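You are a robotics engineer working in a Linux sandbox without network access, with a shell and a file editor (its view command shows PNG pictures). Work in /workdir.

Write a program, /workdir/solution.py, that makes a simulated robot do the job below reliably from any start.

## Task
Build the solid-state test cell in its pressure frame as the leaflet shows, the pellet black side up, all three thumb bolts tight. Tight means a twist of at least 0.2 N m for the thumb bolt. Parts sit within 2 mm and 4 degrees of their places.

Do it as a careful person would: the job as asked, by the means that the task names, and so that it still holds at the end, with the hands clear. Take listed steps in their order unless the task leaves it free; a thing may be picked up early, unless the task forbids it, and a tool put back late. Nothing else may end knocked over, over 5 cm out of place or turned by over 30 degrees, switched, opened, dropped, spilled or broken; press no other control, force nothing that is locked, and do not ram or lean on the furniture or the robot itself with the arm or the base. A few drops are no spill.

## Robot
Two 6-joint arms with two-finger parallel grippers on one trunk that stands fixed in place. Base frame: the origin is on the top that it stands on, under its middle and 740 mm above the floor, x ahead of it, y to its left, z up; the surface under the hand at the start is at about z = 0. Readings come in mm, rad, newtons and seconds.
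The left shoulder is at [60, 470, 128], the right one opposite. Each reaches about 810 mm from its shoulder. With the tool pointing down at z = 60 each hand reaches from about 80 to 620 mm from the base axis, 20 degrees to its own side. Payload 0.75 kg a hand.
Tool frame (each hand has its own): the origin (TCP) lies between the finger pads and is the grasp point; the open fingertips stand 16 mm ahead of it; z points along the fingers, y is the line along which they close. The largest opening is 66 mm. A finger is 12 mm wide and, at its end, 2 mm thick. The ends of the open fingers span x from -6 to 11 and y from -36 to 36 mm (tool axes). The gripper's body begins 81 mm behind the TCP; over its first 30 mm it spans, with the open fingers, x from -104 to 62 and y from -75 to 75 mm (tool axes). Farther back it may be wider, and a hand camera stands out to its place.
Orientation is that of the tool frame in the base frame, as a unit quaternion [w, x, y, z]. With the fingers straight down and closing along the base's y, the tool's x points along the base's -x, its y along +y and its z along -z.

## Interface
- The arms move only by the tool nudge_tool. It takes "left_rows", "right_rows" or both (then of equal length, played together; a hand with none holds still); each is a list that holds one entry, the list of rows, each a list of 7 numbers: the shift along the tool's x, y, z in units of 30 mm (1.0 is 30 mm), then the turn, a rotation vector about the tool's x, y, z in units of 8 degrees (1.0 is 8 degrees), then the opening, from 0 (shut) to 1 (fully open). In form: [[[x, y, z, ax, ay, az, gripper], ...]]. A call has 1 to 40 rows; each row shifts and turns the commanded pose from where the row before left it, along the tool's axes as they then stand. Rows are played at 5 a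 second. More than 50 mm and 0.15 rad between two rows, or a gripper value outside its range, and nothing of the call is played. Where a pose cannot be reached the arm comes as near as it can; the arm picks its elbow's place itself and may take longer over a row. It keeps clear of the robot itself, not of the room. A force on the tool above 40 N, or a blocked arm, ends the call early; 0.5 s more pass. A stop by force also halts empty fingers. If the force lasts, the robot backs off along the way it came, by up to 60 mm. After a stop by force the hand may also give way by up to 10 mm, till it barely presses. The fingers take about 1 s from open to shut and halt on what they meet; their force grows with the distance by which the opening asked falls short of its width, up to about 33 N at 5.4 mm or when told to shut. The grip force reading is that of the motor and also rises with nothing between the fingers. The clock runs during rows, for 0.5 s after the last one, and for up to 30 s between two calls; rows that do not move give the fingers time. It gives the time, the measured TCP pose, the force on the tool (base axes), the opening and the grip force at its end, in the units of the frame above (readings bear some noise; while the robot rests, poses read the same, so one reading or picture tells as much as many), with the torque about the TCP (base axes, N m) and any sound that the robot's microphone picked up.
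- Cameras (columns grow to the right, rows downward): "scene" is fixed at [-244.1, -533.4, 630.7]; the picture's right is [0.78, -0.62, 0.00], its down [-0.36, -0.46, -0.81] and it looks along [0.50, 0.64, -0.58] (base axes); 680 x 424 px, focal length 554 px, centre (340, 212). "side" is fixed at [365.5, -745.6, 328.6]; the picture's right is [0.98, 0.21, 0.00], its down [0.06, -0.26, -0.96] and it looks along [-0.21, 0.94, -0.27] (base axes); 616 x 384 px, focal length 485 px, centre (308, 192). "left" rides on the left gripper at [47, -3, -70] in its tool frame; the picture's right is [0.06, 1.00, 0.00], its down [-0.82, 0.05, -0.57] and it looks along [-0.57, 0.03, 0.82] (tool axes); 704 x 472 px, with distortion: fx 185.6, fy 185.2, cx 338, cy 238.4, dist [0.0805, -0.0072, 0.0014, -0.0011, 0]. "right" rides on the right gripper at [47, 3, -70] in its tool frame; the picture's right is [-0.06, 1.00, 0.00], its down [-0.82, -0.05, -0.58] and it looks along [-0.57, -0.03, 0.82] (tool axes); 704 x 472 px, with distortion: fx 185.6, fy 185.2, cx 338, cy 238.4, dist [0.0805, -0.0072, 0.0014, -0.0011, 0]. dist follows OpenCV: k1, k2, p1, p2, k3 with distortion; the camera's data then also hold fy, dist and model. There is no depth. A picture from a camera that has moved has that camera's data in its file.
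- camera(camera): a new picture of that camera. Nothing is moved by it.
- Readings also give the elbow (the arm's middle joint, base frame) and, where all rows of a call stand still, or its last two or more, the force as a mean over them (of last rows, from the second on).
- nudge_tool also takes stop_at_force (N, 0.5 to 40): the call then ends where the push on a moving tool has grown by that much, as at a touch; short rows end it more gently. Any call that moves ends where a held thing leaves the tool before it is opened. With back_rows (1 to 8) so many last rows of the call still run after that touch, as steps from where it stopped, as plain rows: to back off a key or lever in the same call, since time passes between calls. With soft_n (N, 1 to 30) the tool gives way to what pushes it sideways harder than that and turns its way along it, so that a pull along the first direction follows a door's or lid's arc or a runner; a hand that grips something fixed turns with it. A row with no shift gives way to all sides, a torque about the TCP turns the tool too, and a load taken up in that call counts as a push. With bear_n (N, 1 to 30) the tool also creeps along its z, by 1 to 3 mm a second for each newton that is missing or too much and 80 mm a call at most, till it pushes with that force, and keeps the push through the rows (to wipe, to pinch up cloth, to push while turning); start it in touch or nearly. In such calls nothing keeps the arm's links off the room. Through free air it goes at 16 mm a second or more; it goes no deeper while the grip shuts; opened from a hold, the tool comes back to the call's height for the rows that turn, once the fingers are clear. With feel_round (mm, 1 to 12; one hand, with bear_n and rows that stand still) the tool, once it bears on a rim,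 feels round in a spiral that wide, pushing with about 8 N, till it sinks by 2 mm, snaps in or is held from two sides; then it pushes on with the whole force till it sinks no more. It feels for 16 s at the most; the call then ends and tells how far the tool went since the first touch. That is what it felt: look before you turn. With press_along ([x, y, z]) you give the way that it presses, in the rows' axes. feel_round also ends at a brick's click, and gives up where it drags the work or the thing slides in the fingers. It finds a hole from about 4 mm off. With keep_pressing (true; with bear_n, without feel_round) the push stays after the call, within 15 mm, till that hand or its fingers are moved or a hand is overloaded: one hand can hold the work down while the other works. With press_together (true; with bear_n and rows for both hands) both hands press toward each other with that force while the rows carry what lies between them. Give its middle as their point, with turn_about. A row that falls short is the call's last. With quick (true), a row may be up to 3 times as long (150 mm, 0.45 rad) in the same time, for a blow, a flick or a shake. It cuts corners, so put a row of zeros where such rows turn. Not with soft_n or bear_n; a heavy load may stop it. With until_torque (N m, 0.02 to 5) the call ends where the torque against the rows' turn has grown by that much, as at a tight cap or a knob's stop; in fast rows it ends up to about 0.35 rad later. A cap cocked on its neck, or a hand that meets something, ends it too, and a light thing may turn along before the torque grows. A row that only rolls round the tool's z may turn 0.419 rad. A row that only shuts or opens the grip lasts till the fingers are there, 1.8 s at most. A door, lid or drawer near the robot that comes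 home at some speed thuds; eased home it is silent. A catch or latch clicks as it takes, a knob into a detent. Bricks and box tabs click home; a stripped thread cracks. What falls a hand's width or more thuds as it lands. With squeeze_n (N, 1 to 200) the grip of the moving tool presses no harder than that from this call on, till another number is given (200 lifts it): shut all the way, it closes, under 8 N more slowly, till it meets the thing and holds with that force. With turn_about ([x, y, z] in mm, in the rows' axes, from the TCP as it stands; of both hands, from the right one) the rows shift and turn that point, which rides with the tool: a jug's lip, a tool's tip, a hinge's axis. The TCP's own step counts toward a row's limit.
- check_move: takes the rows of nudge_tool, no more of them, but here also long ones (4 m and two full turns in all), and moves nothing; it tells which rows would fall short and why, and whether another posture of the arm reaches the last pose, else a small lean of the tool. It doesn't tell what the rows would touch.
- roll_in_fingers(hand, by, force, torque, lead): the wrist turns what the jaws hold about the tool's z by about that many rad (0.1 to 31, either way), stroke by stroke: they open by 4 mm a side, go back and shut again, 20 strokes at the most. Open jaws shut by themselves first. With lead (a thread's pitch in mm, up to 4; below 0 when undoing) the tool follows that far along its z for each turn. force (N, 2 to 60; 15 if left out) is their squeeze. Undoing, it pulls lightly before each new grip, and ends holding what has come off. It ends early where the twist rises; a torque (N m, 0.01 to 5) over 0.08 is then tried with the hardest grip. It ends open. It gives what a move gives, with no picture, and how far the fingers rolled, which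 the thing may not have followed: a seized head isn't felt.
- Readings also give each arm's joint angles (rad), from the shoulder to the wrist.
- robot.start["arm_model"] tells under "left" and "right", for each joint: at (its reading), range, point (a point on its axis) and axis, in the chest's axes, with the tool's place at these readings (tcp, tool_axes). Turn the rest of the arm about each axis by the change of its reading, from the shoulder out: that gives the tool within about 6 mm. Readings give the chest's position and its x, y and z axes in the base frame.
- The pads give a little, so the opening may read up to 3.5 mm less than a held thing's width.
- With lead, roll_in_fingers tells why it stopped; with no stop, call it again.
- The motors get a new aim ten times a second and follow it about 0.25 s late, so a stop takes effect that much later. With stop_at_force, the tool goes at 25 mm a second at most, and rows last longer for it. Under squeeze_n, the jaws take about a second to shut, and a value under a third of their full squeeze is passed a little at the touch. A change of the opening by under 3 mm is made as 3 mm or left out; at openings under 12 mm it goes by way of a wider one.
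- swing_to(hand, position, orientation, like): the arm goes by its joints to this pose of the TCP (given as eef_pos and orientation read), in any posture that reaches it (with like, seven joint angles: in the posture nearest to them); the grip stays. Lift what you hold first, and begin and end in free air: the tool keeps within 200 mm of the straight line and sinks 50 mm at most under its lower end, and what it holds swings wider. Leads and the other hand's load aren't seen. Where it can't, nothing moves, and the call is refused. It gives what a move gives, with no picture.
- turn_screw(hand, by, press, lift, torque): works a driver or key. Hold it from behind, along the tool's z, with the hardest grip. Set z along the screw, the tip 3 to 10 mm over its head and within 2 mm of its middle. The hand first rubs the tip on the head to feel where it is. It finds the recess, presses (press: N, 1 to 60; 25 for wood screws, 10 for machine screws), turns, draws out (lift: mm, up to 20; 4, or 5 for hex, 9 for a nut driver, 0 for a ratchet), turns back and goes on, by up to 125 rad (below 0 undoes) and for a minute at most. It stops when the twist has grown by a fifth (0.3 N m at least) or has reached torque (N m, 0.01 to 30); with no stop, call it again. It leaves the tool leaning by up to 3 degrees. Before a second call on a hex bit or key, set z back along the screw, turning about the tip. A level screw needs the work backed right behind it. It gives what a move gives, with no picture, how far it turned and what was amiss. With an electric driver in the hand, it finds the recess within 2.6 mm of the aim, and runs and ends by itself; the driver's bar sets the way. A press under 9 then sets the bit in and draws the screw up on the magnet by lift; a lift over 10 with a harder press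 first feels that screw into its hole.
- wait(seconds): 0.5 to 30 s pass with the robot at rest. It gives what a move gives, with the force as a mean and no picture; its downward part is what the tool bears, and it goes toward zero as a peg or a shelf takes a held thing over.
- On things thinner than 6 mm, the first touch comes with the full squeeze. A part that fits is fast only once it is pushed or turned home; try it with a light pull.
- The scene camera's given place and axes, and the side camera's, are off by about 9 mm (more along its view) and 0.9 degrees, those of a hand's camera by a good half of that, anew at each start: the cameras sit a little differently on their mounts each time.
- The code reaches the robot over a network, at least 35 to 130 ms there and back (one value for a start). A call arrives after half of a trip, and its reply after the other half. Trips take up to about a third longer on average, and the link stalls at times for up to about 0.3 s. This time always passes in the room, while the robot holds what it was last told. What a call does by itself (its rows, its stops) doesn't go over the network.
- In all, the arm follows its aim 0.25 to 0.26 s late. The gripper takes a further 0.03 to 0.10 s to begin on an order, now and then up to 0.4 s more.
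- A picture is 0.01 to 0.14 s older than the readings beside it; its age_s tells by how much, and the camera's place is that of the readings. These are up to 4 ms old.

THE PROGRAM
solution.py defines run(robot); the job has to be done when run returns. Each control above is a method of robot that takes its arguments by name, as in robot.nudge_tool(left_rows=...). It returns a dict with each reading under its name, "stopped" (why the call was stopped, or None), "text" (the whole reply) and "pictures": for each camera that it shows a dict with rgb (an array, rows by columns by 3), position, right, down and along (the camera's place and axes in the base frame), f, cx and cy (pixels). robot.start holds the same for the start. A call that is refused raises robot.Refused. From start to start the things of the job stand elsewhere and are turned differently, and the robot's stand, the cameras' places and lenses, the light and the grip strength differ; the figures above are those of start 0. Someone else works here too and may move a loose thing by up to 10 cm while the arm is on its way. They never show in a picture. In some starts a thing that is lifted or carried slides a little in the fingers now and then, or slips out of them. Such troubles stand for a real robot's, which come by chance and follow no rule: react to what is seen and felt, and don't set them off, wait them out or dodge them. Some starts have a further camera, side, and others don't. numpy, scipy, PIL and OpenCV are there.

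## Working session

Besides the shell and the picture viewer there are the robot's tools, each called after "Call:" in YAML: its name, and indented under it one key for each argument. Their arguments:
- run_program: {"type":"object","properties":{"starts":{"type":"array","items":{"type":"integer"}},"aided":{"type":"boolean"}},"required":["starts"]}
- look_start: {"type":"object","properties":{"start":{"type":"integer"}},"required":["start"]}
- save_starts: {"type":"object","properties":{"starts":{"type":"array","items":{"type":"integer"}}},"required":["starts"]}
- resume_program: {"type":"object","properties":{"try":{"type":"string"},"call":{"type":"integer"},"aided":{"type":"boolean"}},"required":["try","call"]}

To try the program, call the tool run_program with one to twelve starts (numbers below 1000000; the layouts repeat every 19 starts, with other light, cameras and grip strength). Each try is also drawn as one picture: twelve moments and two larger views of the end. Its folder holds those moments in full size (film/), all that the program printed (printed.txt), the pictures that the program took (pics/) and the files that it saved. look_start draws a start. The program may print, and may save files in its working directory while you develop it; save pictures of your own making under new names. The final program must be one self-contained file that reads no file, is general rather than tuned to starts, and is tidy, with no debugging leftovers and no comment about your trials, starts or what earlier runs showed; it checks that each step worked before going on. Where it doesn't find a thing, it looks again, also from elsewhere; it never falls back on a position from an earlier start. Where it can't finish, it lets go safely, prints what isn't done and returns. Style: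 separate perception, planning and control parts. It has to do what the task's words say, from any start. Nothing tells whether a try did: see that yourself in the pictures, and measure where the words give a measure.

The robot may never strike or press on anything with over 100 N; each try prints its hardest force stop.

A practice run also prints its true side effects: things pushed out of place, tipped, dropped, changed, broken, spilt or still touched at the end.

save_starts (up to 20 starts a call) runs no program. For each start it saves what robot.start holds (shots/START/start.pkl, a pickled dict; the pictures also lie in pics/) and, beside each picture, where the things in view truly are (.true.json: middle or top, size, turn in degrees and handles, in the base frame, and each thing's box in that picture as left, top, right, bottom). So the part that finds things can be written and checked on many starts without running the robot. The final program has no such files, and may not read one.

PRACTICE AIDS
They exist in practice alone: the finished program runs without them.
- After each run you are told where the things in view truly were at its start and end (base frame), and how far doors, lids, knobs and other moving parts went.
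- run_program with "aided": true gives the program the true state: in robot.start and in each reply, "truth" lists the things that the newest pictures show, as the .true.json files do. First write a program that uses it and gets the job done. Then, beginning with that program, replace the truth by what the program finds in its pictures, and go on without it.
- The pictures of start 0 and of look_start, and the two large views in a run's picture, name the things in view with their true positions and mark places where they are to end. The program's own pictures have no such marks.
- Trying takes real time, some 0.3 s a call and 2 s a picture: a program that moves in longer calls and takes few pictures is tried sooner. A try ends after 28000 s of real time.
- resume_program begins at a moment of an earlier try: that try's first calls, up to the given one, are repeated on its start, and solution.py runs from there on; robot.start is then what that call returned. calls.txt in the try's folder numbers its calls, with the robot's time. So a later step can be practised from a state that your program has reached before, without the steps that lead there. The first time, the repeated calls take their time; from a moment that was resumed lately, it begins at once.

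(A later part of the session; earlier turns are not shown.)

Call:
run_program:
  starts: [0,8,12,16,18,1]
  aided: true

```text
start 0: the program ran to its end; ended at 371 s after 308 calls; force stops 0; side effects: none; picture: runs/021_start0/film.png
truly, at the start (base frame, mm): pressure frame base middle [244.0, 105.0, 11.0], turned 1.0 degrees; white insulator cup middle [195.0, 322.0, 7.0], turned -180.0 degrees; steel piston middle [198.0, 261.0, 19.0], turned 146.0 degrees; seal ring middle [324.0, 256.0, 24.0], turned -91.0 degrees; cell body middle [-5.0, 295.0, 19.0], turned 170.0 degrees; steel jacket middle [136.0, -28.0, 12.0], turned 67.0 degrees; cell pellet middle [325.0, 300.0, 25.0], turned -91.0 degrees; seal ring middle [323.0, 210.0, 24.0], turned -91.0 degrees; brass piston middle [318.0, 545.0, 12.0], turned -144.0 degrees; black insulator cap middle [391.0, -222.0, 7.0], turned -67.0 degrees; pressure plate middle [111.0, -152.0, 14.0], turned -51.0 degrees; spacer sleeve middle [252.0, -25.0, 54.0], turned -87.0 degrees; spacer sleeve middle [255.0, -77.0, 54.0], turned -87.0 degrees; spacer sleeve middle [258.0, -129.0, 54.0], turned -87.0 degrees; thumb bolt middle [299.0, -23.0, 63.0], turned -87.0 degrees; thumb bolt middle [304.0, -76.0, 63.0], turned -87.0 degrees
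truly, at the end (base frame, mm): pressure frame base middle [244.0, 105.0, 11.0], turned 1.0 degrees; white insulator cup middle [195.0, 322.0, 7.0], turned -180.0 degrees; steel piston middle [198.0, 261.0, 19.0], turned 146.0 degrees; seal ring middle [324.0, 256.0, 24.0], turned -91.0 degrees; cell body middle [-5.0, 295.0, 19.0], turned 170.0 degrees; steel jacket middle [136.0, -28.0, 12.0], turned 67.0 degrees; cell pellet middle [325.0, 300.0, 25.0], turned -91.0 degrees; seal ring middle [323.0, 210.0, 24.0], turned -91.0 degrees; brass piston middle [318.0, 545.0, 12.0], turned -144.0 degrees; black insulator cap middle [391.0, -222.0, 7.0], turned -67.0 degrees; pressure plate middle [253.0, 100.0, 115.0], turned -120.0 degrees; spacer sleeve middle [243.0, 150.0, 61.0], turned -137.0 degrees; spacer sleeve middle [205.0, 82.0, 61.0], turned -14.0 degrees; spacer sleeve middle [283.0, 83.0, 61.0], turned -66.0 degrees; thumb bolt middle [299.0, -23.0, 63.0], turned -87.0 degrees; thumb bolt middle [304.0, -76.0, 63.0], turned -87.0 degrees

start 8: the program ran to its end; ended at 1131 s after 740 calls; force stops 0; side effects: none; picture: runs/021_start8/film.png
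truly, at the start (base frame, mm): pressure frame base middle [146.0, 86.0, 11.0], turned -75.0 degrees; white insulator cup middle [160.0, 229.0, 7.0], turned 72.0 degrees; steel piston middle [10.0, 266.0, 19.0], turned -155.0 degrees; seal ring middle [307.0, 248.0, 24.0], turned -100.0 degrees; cell body middle [347.0, 135.0, 19.0], turned -3.0 degrees; steel jacket middle [187.0, -59.0, 12.0], turned 45.0 degrees; cell pellet middle [314.0, 291.0, 25.0], turned -100.0 degrees; seal ring middle [299.0, 202.0, 24.0], turned -100.0 degrees; brass piston middle [217.0, 360.0, 12.0], turned -55.0 degrees; black insulator cap middle [248.0, -319.0, 7.0], turned -162.0 degrees; pressure plate middle [134.0, -254.0, 14.0], turned 46.0 degrees; spacer sleeve middle [315.0, -76.0, 54.0], turned -90.0 degrees; spacer sleeve middle [315.0, -128.0, 54.0], turned -90.0 degrees; spacer sleeve middle [315.0, -180.0, 54.0], turned -90.0 degrees; thumb bolt middle [361.0, -77.0, 63.0], turned -90.0 degrees; thumb bolt middle [363.0, -129.0, 63.0], turned -90.0 degrees
truly, at the end (base frame, mm): pressure frame base middle [148.0, 90.0, 11.0], turned -72.0 degrees; white insulator cup middle [160.0, 229.0, 7.0], turned 72.0 degrees; steel piston middle [10.0, 266.0, 19.0], turned -155.0 degrees; seal ring middle [307.0, 248.0, 24.0], turned -100.0 degrees; cell body middle [347.0, 135.0, 19.0], turned -3.0 degrees; steel jacket middle [187.0, -59.0, 12.0], turned 45.0 degrees; cell pellet middle [314.0, 291.0, 25.0], turned -100.0 degrees; seal ring middle [299.0, 202.0, 24.0], turned -100.0 degrees; brass piston middle [217.0, 360.0, 12.0], turned -55.0 degrees; black insulator cap middle [248.0, -319.0, 7.0], turned -162.0 degrees; pressure plate middle [169.0, -166.0, 14.0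], turned 45.0 degrees; spacer sleeve middle [191.0, 104.0, 61.0], turned -20.0 degrees; spacer sleeve middle [114.0, 119.0, 61.0], turned -150.0 degrees; spacer sleeve middle [139.0, 45.0, 61.0], turned 127.0 degrees; thumb bolt middle [190.0, 104.0, 69.0], turned 44.0 degrees; thumb bolt middle [114.0, 119.0, 70.0], turned 71.0 degrees

start 12: the program ran to its end; ended at 541 s after 494 calls; force stops 0; side effects: none; picture: runs/021_start12/film.png
truly, at the start (base frame, mm): pressure frame base middle [140.0, 78.0, 11.0], turned 23.0 degrees; white insulator cup middle [-18.0, 104.0, 7.0], turned 158.0 degrees; steel piston middle [94.0, -92.0, 19.0], turned 114.0 degrees; seal ring middle [276.0, 244.0, 24.0], turned -93.0 degrees; cell body middle [188.0, 426.0, 19.0], turned 0.0 degrees; steel jacket middle [221.0, -58.0, 12.0], turned 16.0 degrees; cell pellet middle [279.0, 288.0, 25.0], turned -93.0 degrees; seal ring middle [274.0, 198.0, 24.0], turned -93.0 degrees; brass piston middle [139.0, 333.0, 12.0], turned 53.0 degrees; black insulator cap middle [335.0, -318.0, 7.0], turned 1.0 degrees; pressure plate middle [176.0, -219.0, 14.0], turned 32.0 degrees; spacer sleeve middle [303.0, -43.0, 54.0], turned -89.0 degrees; spacer sleeve middle [305.0, -95.0, 54.0], turned -89.0 degrees; spacer sleeve middle [306.0, -147.0, 54.0], turned -89.0 degrees; thumb bolt middle [350.0, -43.0, 63.0], turned -89.0 degrees; thumb bolt middle [353.0, -96.0, 63.0], turned -89.0 degrees
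truly, at the end (base frame, mm): pressure frame base middle [140.0, 79.0, 11.0], turned 23.0 degrees; white insulator cup middle [-18.0, 104.0, 7.0], turned 158.0 degrees; steel piston middle [94.0, -92.0, 19.0], turned 114.0 degrees; seal ring middle [276.0, 244.0, 24.0], turned -93.0 degrees; cell body middle [188.0, 426.0, 19.0], turned 0.0 degrees; steel jacket middle [221.0, -58.0, 12.0], turned 16.0 degrees; cell pellet middle [279.0, 288.0, 25.0], turned -93.0 degrees; seal ring middle [274.0, 198.0, 24.0], turned -93.0 degrees; brass piston middle [139.0, 333.0, 12.0], turned 53.0 degrees; black insulator cap middle [335.0, -318.0, 7.0], turned 1.0 degrees; pressure plate middle [184.0, -212.0, 14.0], turned 0.0 degrees; spacer sleeve middle [122.0, 120.0, 61.0], turned 149.0 degrees; spacer sleeve middle [125.0, 50.0, 60.0], turned 165.0 degrees; spacer sleeve middle [185.0, 73.0, 61.0], turned 42.0 degrees; thumb bolt middle [123.0, 120.0, 74.0], turned -159.0 degrees; thumb bolt middle [131.0, -23.0, 17.0], turned -82.0 degrees

start 16: the program ran to its end; ended at 816 s after 562 calls; force stops 0; side effects: none; picture: runs/021_start16/film.png
truly, at the start (base frame, mm): pressure frame base middle [262.0, 109.0, 11.0], turned -61.0 degrees; white insulator cup middle [334.0, 270.0, 7.0], turned -84.0 degrees; steel piston middle [246.0, 250.0, 19.0], turned -103.0 degrees; seal ring middle [405.0, 235.0, 24.0], turned -88.0 degrees; cell body middle [181.0, 277.0, 19.0], turned -125.0 degrees; steel jacket middle [111.0, 49.0, 12.0], turned 99.0 degrees; cell pellet middle [404.0, 279.0, 25.0], turned -88.0 degrees; seal ring middle [408.0, 189.0, 24.0], turned -88.0 degrees; brass piston middle [405.0, 397.0, 12.0], turned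 85.0 degrees; black insulator cap middle [303.0, -245.0, 7.0], turned -87.0 degrees; pressure plate middle [253.0, -94.0, 14.0], turned 176.0 degrees; spacer sleeve middle [400.0, -106.0, 54.0], turned -93.0 degrees; spacer sleeve middle [397.0, -158.0, 54.0], turned -93.0 degrees; spacer sleeve middle [394.0, -210.0, 54.0], turned -93.0 degrees; thumb bolt middle [446.0, -109.0, 63.0], turned -93.0 degrees; thumb bolt middle [445.0, -162.0, 63.0], turned -93.0 degrees
truly, at the end (base frame, mm): pressure frame base middle [263.0, 112.0, 11.0], turned -58.0 degrees; white insulator cup middle [334.0, 270.0, 7.0], turned -84.0 degrees; steel piston middle [246.0, 250.0, 19.0], turned -103.0 degrees; seal ring middle [405.0, 235.0, 24.0], turned -88.0 degrees; cell body middle [181.0, 277.0, 19.0], turned -125.0 degrees; steel jacket middle [111.0, 49.0, 12.0], turned 99.0 degrees; cell pellet middle [404.0, 279.0, 25.0], turned -88.0 degrees; seal ring middle [408.0, 189.0, 24.0], turned -88.0 degrees; brass piston middle [405.0, 397.0, 12.0], turned 85.0 degrees; black insulator cap middle [303.0, -245.0, 7.0], turned -87.0 degrees; pressure plate middle [244.0, -36.0, 14.0], turned 173.0 degrees; spacer sleeve middle [301.0, 136.0, 61.0], turned -40.0 degrees; spacer sleeve middle [223.0, 133.0, 61.0], turned -47.0 degrees; spacer sleeve middle [265.0, 67.0, 61.0], turned -43.0 degrees; thumb bolt middle [301.0, 136.0, 69.0], turned 70.0 degrees; thumb bolt middle [223.0, 133.0, 72.0], turned -52.0 degrees

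start 18: the program ran to its end; ended at 1043 s after 674 calls; force stops 0; side effects: none; picture: runs/021_start18/film.png
truly, at the start (base frame, mm): pressure frame base middle [289.0, -37.0, 11.0], turned -72.0 degrees; white insulator cup middle [311.0, 106.0, 7.0], turned 154.0 degrees; steel piston middle [186.0, 224.0, 19.0], turned 162.0 degrees; seal ring middle [415.0, 170.0, 24.0], turned -87.0 degrees; cell body middle [153.0, 14.0, 19.0], turned 52.0 degrees; steel jacket middle [415.0, 13.0, 12.0], turned 165.0 degrees; cell pellet middle [412.0, 214.0, 25.0], turned -87.0 degrees; seal ring middle [417.0, 124.0, 24.0], turned -87.0 degrees; brass piston middle [414.0, -90.0, 12.0], turned 146.0 degrees; black insulator cap middle [235.0, -265.0, 7.0], turned -159.0 degrees; pressure plate middle [124.0, -109.0, 14.0], turned 20.0 degrees; spacer sleeve middle [390.0, -207.0, 54.0], turned -89.0 degrees; spacer sleeve middle [391.0, -259.0, 54.0], turned -89.0 degrees; spacer sleeve middle [392.0, -311.0, 54.0], turned -89.0 degrees; thumb bolt middle [437.0, -207.0, 63.0], turned -89.0 degrees; thumb bolt middle [440.0, -260.0, 63.0], turned -89.0 degrees
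truly, at the end (base frame, mm): pressure frame base middle [289.0, -36.0, 11.0], turned -72.0 degrees; white insulator cup middle [311.0, 106.0, 7.0], turned 154.0 degrees; steel piston middle [186.0, 224.0, 19.0], turned 162.0 degrees; seal ring middle [415.0, 170.0, 24.0], turned -87.0 degrees; cell body middle [153.0, 14.0, 19.0], turned 52.0 degrees; steel jacket middle [415.0, 13.0, 12.0], turned 165.0 degrees; cell pellet middle [412.0, 214.0, 25.0], turned -87.0 degrees; seal ring middle [417.0, 124.0, 24.0], turned -87.0 degrees; brass piston middle [414.0, -90.0, 12.0], turned 146.0 degrees; black insulator cap middle [235.0, -265.0, 7.0], turned -159.0 degrees; pressure plate middle [280.0, -29.0, 115.0], turned 47.0 degrees; spacer sleeve middle [332.0, -23.0, 61.0], turned -41.0 degrees; spacer sleeve middle [256.0, -6.0, 61.0], turned -38.0 degrees; spacer sleeve middle [279.0, -81.0, 61.0], turned -41.0 degrees; thumb bolt middle [332.0, -23.0, 69.0], turned 4.0 degrees; thumb bolt middle [256.0, -6.0, 71.0], turned -54.0 degrees

start 1: the program ran to its end; ended at 920 s after 683 calls; force stops 0; side effects: none; picture: runs/021_start1/film.png
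truly, at the start (base frame, mm): pressure frame base middle [186.0, -66.0, 11.0], turned -82.0 degrees; white insulator cup middle [189.0, 56.0, 7.0], turned 18.0 degrees; steel piston middle [480.0, 173.0, 19.0], turned 80.0 degrees; seal ring middle [289.0, 118.0, 24.0], turned -99.0 degrees; cell body middle [397.0, 232.0, 19.0], turned 17.0 degrees; steel jacket middle [27.0, 134.0, 12.0], turned 56.0 degrees; cell pellet middle [296.0, 162.0, 25.0], turned -99.0 degrees; seal ring middle [282.0, 73.0, 24.0], turned -99.0 degrees; brass piston middle [203.0, 141.0, 12.0], turned -153.0 degrees; black insulator cap middle [300.0, -133.0, 7.0], turned 128.0 degrees; pressure plate middle [4.0, -272.0, 14.0], turned -81.0 degrees; spacer sleeve middle [177.0, -284.0, 54.0], turned -68.0 degrees; spacer sleeve middle [197.0, -332.0, 54.0], turned -68.0 degrees; spacer sleeve middle [216.0, -380.0, 54.0], turned -68.0 degrees; thumb bolt middle [221.0, -267.0, 63.0], turned -68.0 degrees; thumb bolt middle [242.0, -315.0, 63.0], turned -68.0 degrees
truly, at the end (base frame, mm): pressure frame base middle [189.0, -68.0, 11.0], turned -85.0 degrees; white insulator cup middle [189.0, 56.0, 7.0], turned 18.0 degrees; steel piston middle [480.0, 173.0, 19.0], turned 80.0 degrees; seal ring middle [289.0, 118.0, 24.0], turned -99.0 degrees; cell body middle [397.0, 232.0, 19.0], turned 17.0 degrees; steel jacket middle [27.0, 134.0, 12.0], turned 56.0 degrees; cell pellet middle [296.0, 162.0, 25.0], turned -99.0 degrees; seal ring middle [282.0, 73.0, 24.0], turned -99.0 degrees; brass piston middle [203.0, 141.0, 12.0], turned -153.0 degrees; black insulator cap middle [300.0, -133.0, 7.0], turned 128.0 degrees; pressure plate middle [200.0, -67.0, 115.0], turned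 -85.0 degrees; spacer sleeve middle [234.0, -65.0, 61.0], turned -33.0 degrees; spacer sleeve middle [163.0, -32.0, 61.0], turned -115.0 degrees; spacer sleeve middle [169.0, -109.0, 61.0], turned -28.0 degrees; thumb bolt middle [233.0, -65.0, 69.0], turned 4.0 degrees; thumb bolt middle [163.0, -31.0, 72.0], turned 0.0 degrees
```

```bash
cd /workdir; for s in 0 18; do echo == $s; cut -c1-330 runs/021_start$s/notes.txt | head -95; done
```

```text
== 0
cal 8 [0.71, -0.2, 0.37, -1.55, -0.21, -2.48] [6.01, 1.76, -1.23]
cal 6 [-0.67, -0.47, 0.64, 2.08, -0.67, -0.93] [1.21, -0.73, 5.56]
base [244.48, 105.02, 0.0] 0.49
take spacer sleeve left 0 d1 [1.85, -0.4, 0.54] 0.98 d2 [0.27, 0.12, 0.19] 0.92 hold [3.01, 0.02, 88.2] 0.92 open 12.8 19.5
  hold change [-0.27, -0.11, -0.06] [0.13, -0.2, -0.0] 0.93 113
  base change [-0.63, -0.3, 0.02] [0.06, 0.01, -0.05] 1.0 108
  miss [0.4, 0.4, -0.2]
  lower 22.6(-0.2,-0.2) 20.1(-0.7,0.4) 19.7(-0.3,0.5) 18.4(-0.3,0.5) 17.3(-0.3,0.6) 15.8(-0.8,0.5) 15.0(-0.5,0.2) 15.1(-0.4,0.2) 15.3(0.1,-0.1) 15.3(0.0,0.1) 15.3(0.0,0.1)
  hold change [0.27, 0.13, -0.15] [-0.1, 0.15, -0.0] 0.9 113
  released at [243.49, 150.19, 15.39]
  base change [-0.4, -0.39, -0.3] [0.03, 0.03, 0.03] 1.0 141
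  after [-0.43, 45.22, 14.61] 0.3 0.95 130
take spacer sleeve right 8 d1 [0.7, -0.24, 0.26] 0.95 d2 [0.45, 0.56, 0.13] 0.81 hold [14.88, 0.39, 87.36] 0.87 open 13.0 18.8
  hold change [-0.38, -0.09, 0.22] [0.03, -0.14, -0.0] 0.69 117
  base change [0.49, 0.53, -0.03] [0.06, -0.03, 0.07] 0.77 118
  miss [-0.29, 0.87, 0.09]
  lower 23.1(0.0,0.3) 22.7(0.0,0.5) 19.3(-0.2,-0.3) 17.9(-0.1,0.1) 16.5(-0.4,0.1) 16.4(-0.5,0.1) 15.7(-0.2,1.1) 15.7(0.3,1.3) 15.5(-0.0,1.7) 15.5(-0.5,-0.5) 15.5(-0.4,0.1)
  hold change [0.14, 0.23, -0.12] [-0.13, 0.29, 0.02] 0.71 117
  released at [205.2, 82.33, 15.44]
  base change [0.23, 0.3, -0.15] [0.02, -0.04, -0.01] 0.74 136
  after [-38.71, -23.19, 14.88] 0.74 0.69 130
take spacer sleeve right 12 d1 [0.79, -0.39, 0.54] 0.93 d2 [-0.2, -0.01, 0.06] 0.85 hold [19.49, 0.83, 86.76] 0.82 open 13.0 19.1
  hold change [-0.51, -0.17, 0.39] [0.06, -0.2, -0.01] 0.89 119
  base change [-0.08, 0.35, 0.34] [-0.09, 0.01, -0.07] 0.88 93
  miss [-0.13, -0.34, -0.28]
  lower 22.6(-0.1,-0.5) 19.5(-0.8,-1.9) 19.7(0.2,-0.6) 15.0(-1.0,-2.1) 14.9(0.0,0.2) 14.9(0.1,0.5) 15.1(0.0,0.4) 14.9(-0.0,0.3)
  hold change [-0.59, -0.29, 0.37] [0.18, -0.2, -0.04] 0.88 118
  released at [284.08, 83.93, 14.7]
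  base change [-0.21, 0.24, 0.11] [-0.1, 0.04, -0.04] 0.87 109
  after [38.9, -23.14, 15.04] 0.84 0.97 130
take pressure plate right -12 d1 [0.42, -0.34, 1.64] 0.72 d2 [-0.08, 0.38, 0.26] 0.69 hold [-1.22, -0.2, 31.92] 0.78 open 16.9 32.6
  hold change [-0.16, -0.03, -0.01] [0.08, -0.24, -0.01] 0.81 93
  base change [-0.52, -0.42, 0.01] [-0.02, 0.03, -0.02] 1.0 34
  miss [0.87, 1.19, -0.07]
  lower 108.5(0.4,-0.2) 106.8(0.6,-0.1) 105.7(-0.9,0.8) 106.1(-0.9,0.7) 104.2(0.1,-0.1) 103.0(-0.6,0.0) 102.6(-0.1,0.6) 102.0(-0.3,1.5) 102.0(-0.2,1.9) 102.0(-0.3,1.3) 102.3(0.0,2.0)
  hold change [-0.45, -0.12, -0.15] [-0.01, -1.16, 0.59] 0.82 94
  released at [243.46, 105.03, 103.78]
TROUBLE a pose is out of the right arm's reach
== 18
cal 8 [-1.37, 0.2, 0.26, 4.08, -2.91, -2.47] [3.82, -0.87, -3.71]
cal 8 [-0.98, -0.27, 0.02, 2.99, -2.31, -4.61] [11.96, -2.66, -3.0]
base [296.93, -34.6, 0.0] -72.22
take spacer sleeve right 0 d1 [7.83, 1.3, 0.48] 0.94 d2 [0.04, 0.24, 0.02] 0.87 hold [2.39, -0.2, 88.07] 0.82 open 12.9 19.1
  hold change [-0.48, 0.13, -0.39] [-0.12, -0.52, -0.0] 0.91 114
  base change [-0.05, 0.12, -0.04] [-0.04, -0.02, 0.05] 0.94 128
  miss [0.3, -0.36, -0.23]
  lower 20.9(0.2,-0.4) 18.8(-0.2,-0.3) 17.6(-0.3,-0.5) 16.6(0.7,0.0) 16.4(0.3,-0.5) 16.3(0.6,-0.1) 16.3(0.5,-0.1) 16.3(0.5,-0.1)
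  hold change [-0.18, -0.11, -0.35] [0.12, -0.29, 0.0] 0.89 114
  released at [340.21, -21.04, 16.65]
  base change [0.09, 0.21, -0.04] [-0.05, -0.01, -0.03] 0.98 130
  after [0.67, 44.94, 14.25] 0.58 0.91 130
take spacer sleeve right 0 d1 [8.34, 1.15, 0.2] 0.95 d2 [-0.04, 0.3, -0.03] 0.91 hold [2.9, -0.32, 87.08] 0.89 open 12.6 19.2
  hold change [-0.43, -0.47, -0.41] [0.48, -0.53, 0.0] 0.82 114
  base change [0.25, -0.22, -0.25] [-0.01, -0.05, -0.01] 0.92 122
  miss [0.66, 0.27, 0.7]
  lower 23.4(0.1,1.0) 20.9(-0.4,-1.1) 18.7(-0.6,-0.7) 18.3(-0.6,-0.4) 16.5(-0.6,-1.0) 16.0(-0.3,-1.1) 16.1(-0.3,-1.1) 16.3(-0.1,-0.7) 16.3(-0.1,-0.7) 16.4(-0.1,-0.7)
  hold change [-0.73, 0.12, 0.07] [-0.11, -0.45, -0.01] 0.78 112
  released at [263.68, -4.88, 16.31]
  base change [-0.11, -0.06, -0.22] [-0.01, -0.04, -0.04] 0.91 134
  after [-37.31, -24.71, 16.05] 1.1 0.88 130
take spacer sleeve right 0 d1 [8.7, 1.42, 0.32] 0.99 d2 [-0.37, 0.41, 0.08] 0.88 hold [3.96, -0.31, 88.16] 0.87 open 12.9 19.7
  hold change [-0.58, -0.25, -0.43] [0.25, -0.5, -0.0] 0.85 115
  base change [0.65, -0.13, -0.24] [-0.01, -0.0, -0.11] 0.94 108
  miss [0.34, 0.92, 0.21]
  lower 21.6(0.0,-0.4) 20.7(0.2,-0.1) 20.3(0.1,-0.1) 19.5(-0.1,-0.4) 19.0(-0.2,-0.5) 18.5(-0.1,-0.4) 17.7(-0.5,0.0) 17.3(-0.5,-0.1) 16.1(-0.4,-0.4) 16.1(-0.2,-0.2) 16.5(0.0,-0.4) 16.3(-0.1,-0.7) 16.3(-0.1,-0.6)
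  hold change [0.05, 0.24, -0.38] [-0.14, -0.13, -0.0] 0.84 115
  released at [287.6, -79.38, 16.61]
  base change [0.55, -0.1, -0.02] [0.02, -0.05, -0.06] 0.81 137
  after [39.24, -22.5, 14.43] 0.22 0.91 130
take pressure plate right -8 d1 [8.9, 1.94, 0.69] 0.67 d2 [-0.1, 0.16, 0.15] 0.67 hold [-0.18, -0.05, 31.01] 0.68 open 17.0 32.6
  hold change [0.67, -0.07, -0.2] [-0.01, -0.4, 0.29] 0.68 133
  base change [0.09, -0.26, -0.23] [-0.01, -0.01, 0.03] 1.0 56
  miss [-0.19, 0.06, -0.44]
  lower 106.4(-0.4,-0.6) 103.9(-0.7,-0.8) 103.0(-0.3,-0.5) 102.5(-0.1,-0.1) 102.5(-0.1,-0.1) 102.9(-0.1,-0.2) 102.9(-0.1,-0.2) 102.8(-0.1,-0.2)
  hold change [-0.18, 0.01, -0.06] [-0.01, -0.45, 0.22] 0.69 132
  released at [296.36, -35.59, 103.21]
  base change [0.53, -0.25, -0.05] [-0.01, -0.04, -0.01] 1.0 66
  after [0.51, -0.91, 102.23] 1.18 0.7 195
take thumb bolt right 12 d1 [7.44, 0.67, -0.74] 0.73 d2 [0.33, 0.17, 0.07] 0.72 hold [26.5, -0.4, 124.64] 0.73 open 24.4 19.1
  hold change [-2.77, -0.48, 1.74] [0.25, -0.45, -0.05] 0.67 132
  base change [-0.02, -0.55, -0.85] [-0.05, 0.01, -0.02] 0.97 70
  miss [0.13, -0.35, -0.49]
  lower 118.2(-0.1,-0.8) 116.2(-0.8,-1.6) 115.1(-0.4,-0.6) 113.7(-0.1,-0.6) 111.7(-0.6,-1.5) 108.1(-0.5,-1.2) 105.8(-1.3,-0.4) 104.3(-0.4,-0.5) 103.4(0.2,-0.3) 102.6(0.2,-0.4) 102.4(-0.1,-0.5) 98.3(-0.4,-0.8)
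  lower 25.1(-0.6,-0.6) 24.3(-0.4,-0.6) 23.8(-0.4,-0.5) 23.6(-0.5,-0.9) 21.0(-0.8,-1.9) 18.7(-1.5,-1.0) 15.9(-0.7,-1.0) 14.8(-0.5,-0.7) 13.4(-0.3,-0.4) 13.5(-0.0,-0.0) 13.5(-0.0,-0.0) 13.5(0.4,0.4) 13.4(0.0,-0.1)
  hold change [-0.54, 0.11, -0.81] [0.09, -1.13, -0.02] 0.23 133
  released at [339.33, -22.19, 13.3]
  base change [-0.21, -0.05, 0.16] [-0.01, -0.01, -0.03] 0.9 62
  after [-1.48, 46.45, 12.71] 0.48 0.76 62
take thumb bolt right 4 d1 [10.04, -0.24, 0.0] 0.63 d2 [0.53, 0.57, -0.07] 0.61 hold [10.18, 0.09, 126.5] 0.72 open 24.8 19.0
  hold change [-2.44, -0.33, 0.75] [0.25, -0.81, -0.02] 0.79 127
  base change [0.1, -0.46, -0.1] [-0.04, -0.02, 0.07] 0.96 95
  miss [-0.28, 0.2, 0.65]
  lower 121.4(-0.5,-0.4) 117.6(-1.2,-1.9) 116.3(-0.4,-0.1) 115.7(-0.2,-0.2) 115.4(-0.8,1.0) 112.3(-1.0,-0.9) 110.4(-0.0,-0.3) 109.4(-0.2,-0.6) 109.2(-0.3,-0.8) 104.7(-0.1,-0.6) 102.6(-0.1,-0.9) 103.0(0.1,-0.4) 98.8(-0.4,0.2)
  lower 19.8(-0.4,0.5) 19.0(-0.4,0.5) 18.9(-0.4,0.5) 16.6(-0.6,-1.1) 15.4(-0.5,0.4) 15.4(-0.5,0.4) 13.7(-0.4,0.5) 13.6(-0.4,0.3) 13.8(-0.6,0.9) 13.8(-0.6,0.8) 13.8(-0.6,0.9)
  hold change [0.36, 0.41, 0.31] [0.27, 0.5, -0.01] 0.26 133
  released at [262.7, -3.76, 13.72]
  base change [-0.55, -0.43, -0.46] [-0.04, 0.0, 0.03] 1.0 69
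  after [-39.9, -22.42, 11.74] 0.44 0.74 61
take thumb bolt right 0 d1 [11.68, 0.0, -0.48] 0.72 d2 [-0.05, 0.17, -0.11] 0.57 hold [1.86, 1.62, 125.9] 0.55 open 24.8 19.2
  hold change [0.43, 1.1, 0.3] [-0.98, 0.13, -0.0] 0.95 125
  base change [0.8, -0.18, -0.31] [-0.02, -0.04, -0.03] 0.9 104
  miss [-0.39, 0.07, -0.03]
  lower 118.3(0.3,-0.2) 117.3(0.0,-0.8) 116.1(0.1,-0.5) 114.7(0.3,-0.4) 112.7(0.4,-0.1) 111.4(0.8,-0.6) 111.3(0.8,-0.6) 108.9(-0.2,-0.8) 107.8(0.4,-0.9) 107.5(0.4,-0.8) 104.0(0.7,-0.4) 102.0(-0.5,-0.0)
  lower 24.7(-0.1,-0.4) 23.6(-0.0,-0.6) 21.7(-0.2,-0.6) 21.3(-0.0,-0.1) 20.5(-0.1,-0.2) 20.4(-0.2,-0.3) 19.0(-0.2,-0.5) 17.1(0.0,-0.1) 16.4(-0.0,-0.4) 13.7(-0.4,0.6) 13.5(-0.6,0.3) 13.5(-0.6,0.3) 13.5(-0.6,0.3) 13.5(-0.6,0.3)
  hold change [0.52, -4.38, -0.31] [2.06, 0.33, -0.01] 0.46 128
  released at [291.19, -80.65, 13.77]
  base change [0.55, -0.05, -0.11] [-0.01, -0.05, -0.01] 0.91 105
  after [38.17, -21.36, 13.26] 0.52 0.9 62
tighten roll right 0.0 180.0
  bolt [0.57, 0.84, 0.11] 13.52 0.74
  base change [0.55, 0.46, 0.13] [0.02, -0.03, -0.02] 0.94 44
  bolt [0.04, 0.35, -0.86] 12.66 0.86
  roll 71.1 [-1.25, -0.69, -5.86, 0.01, 0.02, -2.63] None ['fingers rolled: 12.043', 'strokes: 5']
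  bolt [-0.67, -2.02, -1.0] 11.66 0.69
  roll 60.9 [-0.44, 4.5, 2.04, 0.0, -0.01, 0.01] None ['fingers rolled: 9.652', 'strokes: 7']
  bolt [0.2, -0.19, -1.7] 9.96 0.69
  roll 64.8 [-0.68, -5.35, -2.95, -0.03, -0.03, 2.06] the twist at the wrist rose to the torque asked for ['fingers rolled: 8.343', 'strokes: 6', 'stopped: the twist at the wrist rose to the torque asked for']
  bolt [1.29, 1.63, -0.92] 9.04 0.75
  bolt [-0.49, -0.28, 0.43] 9.47 0.63
  base change [0.51, 0.02, 0.09] [-0.01, -0.05, -0.12] 0.93 60
tighten own left 0.0 180.0
  bolt [1.11, 0.83, -0.74] 13.03 0.82
  base change [0.26, 0.25, -0.22] [0.02, -0.01, -0.01] 1.0 69
  bolt [0.14, -0.34, 0.34] 13.37 0.79
  stroke 3.1 0 [3.0, 3.0, -10.2, -2.4, 10.0, 2.3] [-0.1, -0.08, 0.05] [-1.6, -0.5, -2.3] 24.8 25.2 9.2 None
  stroke 6.3 0 [3.1, 6.2, -7.3, -1.1, 7.8, 1.7] [-0.07, -0.1, 0.06] [-1.9, -0.9, 1.5] 25.2 25.2 8.4 None
  bolt [0.17, 0.28, -0.81] 12.56 0.79
  stroke 9.4 0 [4.7, 4.5, -6.2, -3.7, 7.4, 2.7] [-0.08, -0.02, 0.06] [-2.2, -1.3, 0.7] 25.2 25.2 8.3 None
  bolt [0.14, 0.28, -0.36] 12.21 0.77
  stroke 12.6 1 [4.5, 1.7, -2.8, -1.3, 4.4, 2.3] [-0.09, -0.06, 0.04] [-2.7, -1.7, 0.0] 24.8 24.8 12.6 None
  bolt [0.16, -0.09, -0.34] 11.87 0.81
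  stroke 15.7 2 [4.9, 3.6, -7.3, -2.5, 7.9, 2.5] [-0.19, -0.13, 0.04] [-2.8, -1.3, -0.5] 24.4 24.4 22.5 None
  bolt [-0.16, 0.17, -0.5] 11.38 0.8
  stroke 18.8 3 [3.3, 4.8, -6.8, 0.7, 6.9, 2.4] [-0.01, -0.21, 0.07] [-2.7, -1.1, 0.7] 24.4 24.4 33.3 None
```

```bash
cd /workdir && sed -n '96,200p' runs/021_start18/notes.txt | cut -c1-170; for s in 1 8 16; do echo == $s; grep -E "^tighten|roll|^take (p|t)|TROUBLE|released|time" runs/021_start$s/notes.txt | tail -n +4 | cut -c1-200; done; echo == 12; tail -n 22 runs/021_start12/notes.txt | cut -c1-250; grep -n roll runs/021_start18/calls.txt | head -3
```

```text
  bolt [-0.03, 0.73, -1.02] 10.35 0.79
  time 71.7
  bolt [0.43, -0.05, -0.16] 10.19 0.75
  base change [0.29, 0.49, -0.16] [0.02, 0.01, -0.21] 0.98 76
tighten lean left 25.0 120.0
  bolt [1.12, 0.54, 0.2] 13.67 0.71
  base change [-0.41, 0.93, 0.26] [0.07, 0.0, -0.14] 0.84 48
  bolt [-0.14, 0.12, 0.83] 14.5 0.76
  stroke 2.1 0 [1.4, -3.7, 2.4, -1.5, -2.9, 1.4] [0.0, -0.08, 0.05] [-1.0, -0.0, -2.5] 25.2 25.2 8.3 None
  stroke 4.2 0 [2.1, -1.5, 2.5, 0.0, -0.3, 0.7] [-0.05, -0.13, 0.06] [-1.4, -1.2, -0.1] 25.2 25.2 8.8 None
  stroke 6.3 0 [1.6, -2.9, 1.4, 1.2, -1.3, 0.7] [-0.04, -0.07, 0.04] [-1.7, -0.7, -1.8] 25.2 25.2 8.3 None
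  bolt [0.31, -0.34, -0.66] 13.84 0.75
  stroke 8.4 0 [3.3, -1.7, 3.4, -2.0, -2.0, 0.2] [0.13, 0.09, 0.02] [-2.2, -1.1, -0.1] 25.2 25.2 8.7 None
  stroke 10.5 0 [3.1, -1.8, 1.0, 1.2, 0.3, 0.2] [-0.04, -0.08, 0.06] [-2.8, -1.6, -1.0] 25.2 25.2 8.0 None
  stroke 12.6 0 [4.4, -2.0, 2.2, -1.4, 0.2, -1.1] [-0.01, -0.11, 0.03] [-3.0, -1.9, -0.8] 25.2 25.2 8.4 None
  bolt [-0.08, -0.17, -1.06] 12.78 0.7
  stroke 14.7 0 [3.0, -2.6, 2.7, -1.3, -1.5, -0.1] [0.06, -0.06, -0.02] [-2.1, -1.1, -1.2] 25.2 25.2 8.9 None
  stroke 16.8 0 [3.7, -1.3, 2.8, -2.1, -1.4, 0.5] [-0.1, -0.11, 0.06] [-2.4, -1.2, -0.1] 25.2 25.2 8.6 None
  stroke 18.8 0 [4.1, -2.3, 3.5, -3.3, -1.6, 3.1] [0.0, -0.11, 0.03] [-2.4, -1.3, -0.8] 25.2 25.2 8.5 None
  bolt [0.16, 0.03, -1.29] 11.5 0.78
  stroke 20.9 1 [3.9, -5.3, 9.1, -2.1, -7.0, 3.2] [-0.03, -0.14, 0.06] [-2.7, -1.2, -0.8] 25.2 25.2 12.6 None
  bolt [0.38, 0.07, -0.24] 11.26 0.74
  stroke 23.0 2 [4.4, -4.8, 7.9, -2.1, -5.2, 0.8] [-0.1, -0.3, 0.04] [-3.0, -1.6, -0.9] 24.8 24.8 22.7 None
  bolt [0.02, 0.05, -0.43] 10.82 0.68
  stroke 25.1 3 [4.9, 0.5, -2.1, -3.3, 2.5, -4.3] [-0.16, -0.27, 0.05] [-3.1, -1.4, -0.9] 24.4 24.4 32.7 None
  bolt [0.07, -0.14, -0.6] 10.22 0.7
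  time 191.7
  bolt [0.48, 0.09, -1.12] 9.1 0.71
  base change [-1.06, 0.65, 0.3] [0.04, 0.03, -0.08] 0.86 42
== 1
take pressure plate right 35 d1 [0.9, 1.02, 1.13] 0.72 d2 [-0.2, -0.33, 0.3] 0.7 hold [14.46, -0.11, 29.55] 0.71 open 17.2 32.6
  released at [354.72, -248.98, 1.09]
take pressure plate right 0 d1 [0.33, -0.04, 0.96] 0.8 d2 [-0.23, -0.07, 0.32] 0.67 hold [2.65, 0.22, 31.24] 0.74 open 17.2 33.2
  released at [186.38, -64.43, 102.33]
take thumb bolt right 0 d1 [0.63, 0.23, -0.74] 0.69 d2 [0.6, 0.21, 0.1] 0.81 hold [2.38, -0.3, 125.74] 0.74 open 24.8 18.7
  released at [231.53, -58.62, 14.61]
take thumb bolt right -4 d1 [4.82, 0.41, -1.25] 0.64 d2 [0.1, 0.72, -0.3] 0.6 hold [-4.94, 0.66, 126.08] 0.84 open 24.8 19.2
  released at [159.84, -29.22, 14.16]
take thumb bolt right 0 d1 [4.62, 0.94, -0.09] 0.55 d2 [-0.04, 0.42, -0.69] 0.6 hold [4.8, 0.63, 127.3] 0.83 open 24.6 18.9
  released at [169.64, -105.83, 14.65]
tighten roll right 0.0 180.0
  roll 64.0 [-0.55, -0.45, -0.94, -0.01, -0.02, -2.56] None ['fingers rolled: 18.326', 'strokes: 7']
  roll 54.1 [2.21, -4.11, -4.99, -0.02, -0.03, -3.11] the grip shut on nothing ['fingers rolled: 9.425', 'strokes: 4', 'stopped: the grip shut on nothing']
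  roll 32.0 [1.8, 2.11, 0.5, -0.01, -0.02, -0.83] the twist at the wrist rose to the torque asked for ['fingers rolled: 3.979', 'strokes: 4', 'stopped: the twist at the wrist rose to the torque asked 
tighten own right 15.0 120.0
  time 79.6
tighten lean right 25.0 120.0
  time 62.5
== 8
take pressure plate right -12 d1 [-0.6, 1.51, -0.01] 0.05 d2 [0.52, 0.89, -0.05] 0.02 hold [-0.76, -1.24, 31.06] 0.01 open 0.0 23.1
  released at [146.39, 79.38, 94.05]
take thumb bolt left 20 d1 [2.15, -1.92, 0.13] 0.57 d2 [0.01, -0.02, 0.24] 0.52 hold [47.14, 0.86, 126.56] 0.79 open 24.6 17.7
  released at [191.01, 96.35, 13.87]
take thumb bolt left 35 d1 [5.28, -4.1, -0.04] 0.79 d2 [-0.46, -0.18, 1.55] 0.82 hold [69.67, 0.31, 107.23] 0.83 open 24.8 17.6
  released at [115.09, 116.56, 14.63]
take thumb bolt right 16 d1 [4.07, -2.0, 0.25] 0.6 d2 [0.8, 0.2, -0.07] 0.59 hold [34.97, 0.11, 123.84] 0.73 open 24.9 17.4
  released at [134.69, 42.2, 15.11]
tighten roll left 0.0 180.0
  roll 65.6 [-0.54, 4.74, -17.27, -0.01, 0.01, -2.56] None ['fingers rolled: 18.326', 'strokes: 7']
  roll 57.6 [0.56, 0.73, -13.21, 0.0, -0.01, 2.06] the twist at the wrist rose to the torque asked for ['fingers rolled: 9.844', 'strokes: 6', 'stopped: the twist at the wrist rose to the torque asked
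tighten own left 15.0 90.0
  time 236.5
tighten lean left 25.0 120.0
  time 72.4
== 16
take pressure plate left 4 d1 [7.95, 13.53, 0.27] 0.08 d2 [-1.39, 1.2, 0.18] 0.11 hold [3.0, 0.53, 31.62] 0.16 open 0.0 22.4
  released at [263.45, 107.21, 95.34]
take thumb bolt right 40 d1 [-0.37, -3.14, -0.73] 0.65 d2 [0.12, -0.1, 0.98] 0.68 hold [76.56, -0.54, 98.58] 0.8 open 24.7 19.4
  released at [302.39, 128.98, 15.53]
take thumb bolt right 35 d1 [0.05, -4.36, 0.25] 0.52 d2 [-0.16, -0.42, 0.79] 0.56 hold [70.57, 1.44, 106.16] 0.57 open 24.6 18.7
  released at [224.61, 129.91, 15.17]
take thumb bolt right 20 d1 [0.13, -3.22, -0.25] 0.44 d2 [0.97, -0.77, -0.54] 0.49 hold [41.84, 1.01, 121.06] 0.52 open 25.0 16.2
  released at [262.24, 62.41, 14.05]
tighten roll left 0.0 180.0
  roll 65.4 [-0.85, 3.32, -19.76, -0.02, 0.01, -2.56] None ['fingers rolled: 18.326', 'strokes: 7']
  roll 56.9 [-0.57, 1.17, -16.17, 0.02, 0.0, 2.11] the twist at the wrist rose to the torque asked for ['fingers rolled: 10.821', 'strokes: 6', 'stopped: the twist at the wrist rose to the torque aske
tighten own left 0.0 180.0
  time 41.1
tighten lean left 25.0 120.0
  time 68.1
== 12
take pressure plate right 0 d1 [0.38, 0.11, 1.35] 0.67 d2 [-0.18, -0.47, 0.56] 0.65 hold [3.01, -0.04, 31.65] 0.68 open 17.1 32.0
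  hold change [-0.08, 0.21, 0.22] [0.59, -1.26, -0.13] 0.79 114
  miss [-0.02, 0.06, 0.58]
  lower 2.1(0.1,1.0) 2.0(0.0,0.8) 1.8(-0.1,0.5) 1.6(-0.1,0.4) 1.5(-0.1,0.4)
  hold change [-0.42, -0.25, -0.16] [0.65, -1.13, -0.36] 0.78 113
  released at [180.17, -224.61, 1.78]
take thumb bolt left 16 d1 [-2.55, -1.17, 0.16] 0.52 d2 [-0.15, -0.38, -0.43] 0.47 hold [33.7, 0.74, 124.81] 0.67 open 24.6 18.1
  hold change [-0.62, 0.57, 0.32] [-0.54, -0.28, 0.15] 0.85 133
  base change [0.73, 0.89, -0.46] [0.07, -0.03, 0.04] 0.99 133
  miss [0.01, -0.86, 0.14]
  lower 119.4(-0.3,0.3) 118.3(-0.6,1.1) 117.3(-0.7,1.2) 115.4(-0.5,1.0) 114.0(-0.2,0.6) 113.2(-0.2,0.5) 112.0(-0.2,0.5) 110.5(-0.4,1.1) 108.9(-0.2,0.6) 108.0(0.3,0.0) 104.9(-0.1,1.4) 103.2(0.4,-0.0) 101.1(0.3,0.7)
  lower 21.9(-0.9,0.2) 21.8(-0.8,0.2) 20.2(0.3,0.8) 18.5(0.3,1.0) 18.5(-0.2,0.8) 16.2(-0.3,0.7) 14.7(-0.6,0.6) 14.1(0.1,0.5) 14.3(-0.1,-0.1) 14.3(-0.2,-0.0) 14.3(-0.2,-0.0) 14.3(-0.2,-0.0)
  hold change [-0.26, 4.69, -0.62] [-1.88, 0.29, 0.53] 0.39 136
  released at [120.39, 120.84, 14.21]
  base change [0.11, 0.64, -0.59] [0.07, -0.02, 0.01] 0.99 120
  after [-1.0, 46.0, 12.28] 1.13 0.87 62
take thumb bolt left 25 d1 [1.3, -3.75, -1.13] 0.64 d2 [0.5, -1.33, -0.49] 0.75 hold [51.22, 0.46, 117.38] 0.74 open 24.9 18.7
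  hold change [0.2, -0.43, -0.53] [0.28, -0.16, -0.13] 0.7 136
  base change [0.02, -0.13, -0.31] [-0.0, -0.0, 0.03] 1.0 55
  miss [0.32, -0.02, -0.08]
  lower 119.0(-0.3,-0.5) 117.6(-0.6,-0.0) 116.6(0.3,-0.6) 115.5(0.1,-0.2) 114.8(0.3,-0.4) 112.8(-0.6,-0.4) 110.9(-0.7,-0.1) 108.7(-0.8,0.4) 105.6(-0.6,0.2) 105.8(-0.4,-1.6) 105.5(-0.9,-0.1) 105.5(-0.8,-0.4) 105.4(-1.0,-1.4)
TROUBLE the left arm was stopped: stopped in row 13 (left hand): the held thing left the tool; the commanded pose is now the measured one
491:491 610.7 s roll_in_fingers
493:493 671.6 s roll_in_fingers
495:495 736.4 s roll_in_fingers
```

View /workdir/runs/021_start18/film.png

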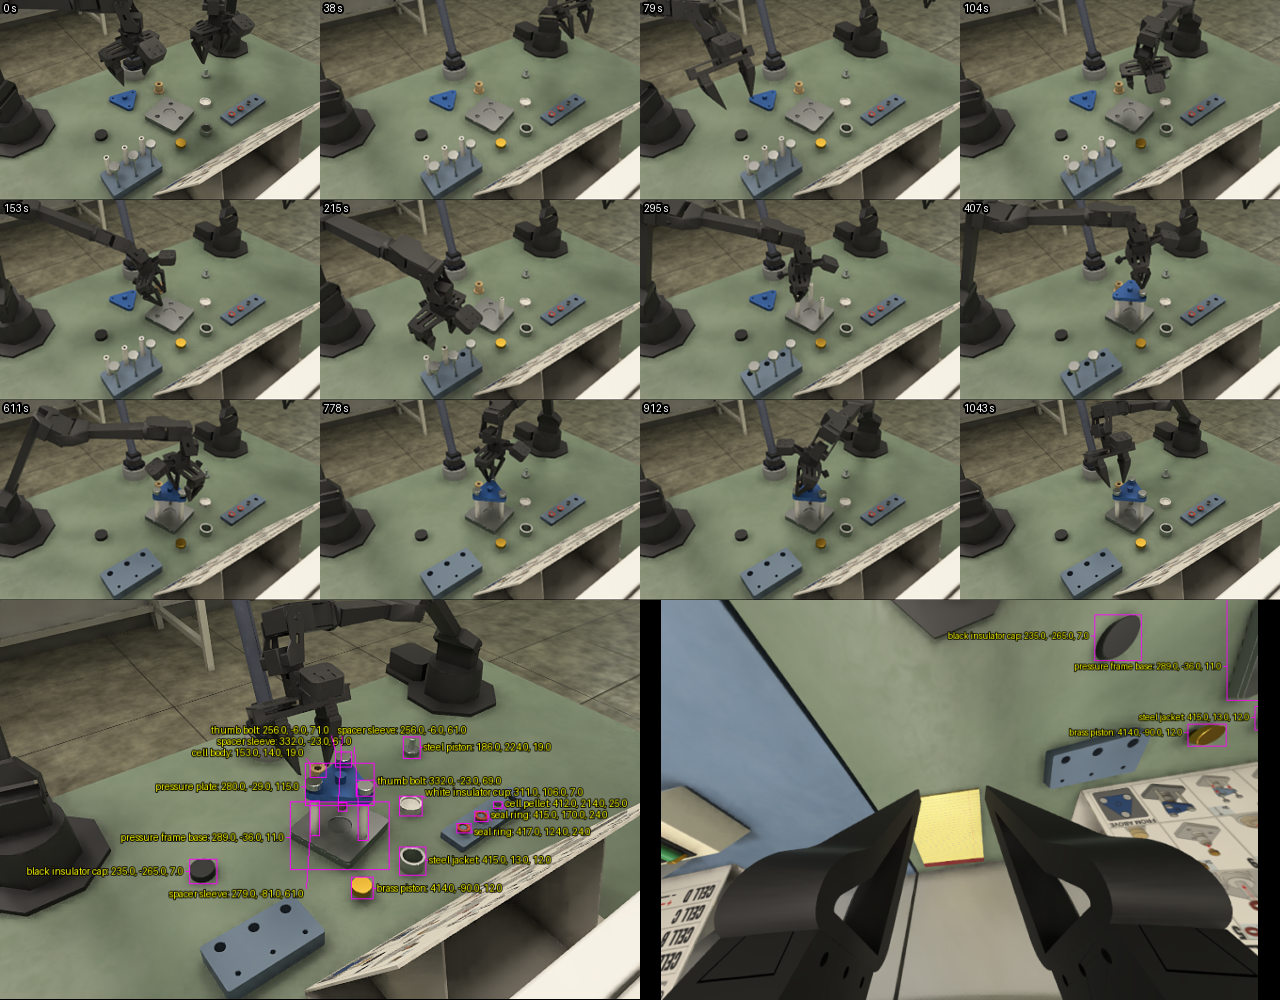

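```bash
cd /workdir && awk '/^tighten own/,/^tighten lean/' runs/021_start8/notes.txt | cut -c1-150; sed -n '1,400p' runs/021_start8/calls.txt | grep -v -E "swing_to|nudge_tool|camera" | head; cat runs/021_start8/printed.txt | head
```

```text
tighten own left 15.0 90.0
  bolt [-1.37, -0.09, -3.16] 11.4 0.76
  base change [0.08, 2.39, 1.23] [0.07, 0.01, 0.08] 0.34 72
  bolt [1.02, 1.24, 2.44] 13.84 0.77
  stroke 1.6 0 [1.1, 2.4, -4.2, 1.7, -2.8, 0.5] [-0.06, 0.09, 0.11] [-1.8, 2.4, -0.0] 25.2 25.2 7.8 None
  stroke 3.1 0 [-0.2, 0.6, -3.3, 1.8, -2.7, 0.5] [0.07, 0.02, 0.08] [-1.1, 2.1, -0.7] 25.2 25.2 9.0 None
  stroke 4.7 0 [-0.2, 0.5, -3.2, 1.7, -1.9, 0.5] [-0.04, 0.03, 0.06] [-0.9, 1.8, -0.8] 25.2 25.2 8.1 None
  stroke 6.3 0 [1.5, 1.5, -3.7, -0.4, -2.7, 2.5] [-0.07, 0.06, 0.08] [-1.3, 2.3, -0.4] 25.2 25.2 8.9 None
  bolt [-0.6, -0.35, -1.04] 12.81 0.78
  stroke 7.9 0 [0.2, -1.8, -2.7, 0.3, -5.4, -0.5] [0.04, -0.02, 0.08] [-1.0, 2.8, -1.6] 25.1 25.2 8.9 None
  stroke 9.4 0 [0.5, -0.6, -1.6, 0.1, -6.8, 0.1] [0.06, 0.0, 0.05] [-1.1, 2.7, -0.5] 25.1 25.1 9.1 None
  stroke 11.0 0 [0.6, -0.6, -1.5, 0.2, -7.4, 0.1] [0.11, 0.0, 0.03] [-1.2, 2.8, -0.4] 25.1 25.1 9.3 None
  stroke 12.6 0 [0.0, 0.5, -2.7, 0.2, -5.2, -1.8] [0.06, 0.04, 0.07] [-0.9, 2.7, -0.4] 25.1 25.1 8.9 None
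  bolt [0.16, -0.32, -0.86] 11.94 0.79
  stroke 14.1 0 [-1.2, 2.5, -5.3, 2.8, -2.5, 1.5] [0.07, 0.03, 0.06] [-1.0, 2.9, -0.3] 25.1 25.1 8.9 None
  stroke 15.7 0 [0.7, 0.2, -2.5, 0.2, -6.5, 1.5] [0.0, 0.08, 0.04] [-1.3, 3.0, -0.4] 25.1 25.1 8.7 None
  stroke 17.3 0 [0.1, 3.6, -6.9, 1.5, -0.6, 0.2] [0.01, 0.01, 0.07] [-1.3, 3.0, -0.6] 25.1 25.1 7.7 None
  stroke 18.8 0 [0.9, 0.2, -3.7, -0.3, -5.1, 0.2] [-0.1, 0.06, 0.06] [-1.3, 3.1, -1.0] 25.1 25.1 8.1 None
  bolt [-0.4, -0.15, -1.09] 10.86 0.8
  stroke 20.4 0 [1.1, 1.6, -3.7, -0.1, -6.4, 2.1] [0.0, 0.03, 0.12] [-1.5, 3.5, -0.1] 25.1 25.1 8.6 None
  stroke 22.0 0 [-0.8, -0.9, -2.4, -0.0, -5.2, 0.8] [-0.01, 0.08, 0.06] [-0.3, 2.7, -1.1] 25.1 25.1 8.2 None
  stroke 23.6 0 [0.1, -1.6, 0.7, -0.5, -10.5, 2.8] [0.01, 0.07, 0.07] [-0.8, 3.0, 0.1] 25.1 25.1 9.2 None
  bolt [-0.09, -0.25, -0.51] 10.35 0.77
  stroke 25.1 1 [-1.0, -0.6, -3.2, 1.3, -6.4, -1.4] [0.04, 0.07, 0.03] [-0.8, 3.3, -1.1] 24.8 24.8 14.3 None
  bolt [0.1, 0.09, -0.65] 9.7 0.83
  stroke 26.7 2 [-0.1, -0.5, -0.9, 0.0, -9.6, -0.6] [0.12, 0.03, 0.1] [-0.9, 3.3, 0.0] 24.6 24.6 23.3 None
  bolt [-0.4, -0.25, -0.32] 9.39 0.78
  stroke 28.3 3 [-0.8, 1.7, -2.5, 1.1, -8.4, 0.0] [-0.23, 0.1, 0.06] [-0.9, 3.6, 0.6] 24.4 24.4 30.0 None
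  bolt [-0.0, -0.4, -0.13] 9.25 0.75
  time 236.5
  bolt [-0.31, 0.12, -1.39] 7.86 0.74
  base change [0.26, 2.6, 1.46] [0.08, 0.01, 0.11] 0.36 70
tighten lean left 25.0 120.0
```

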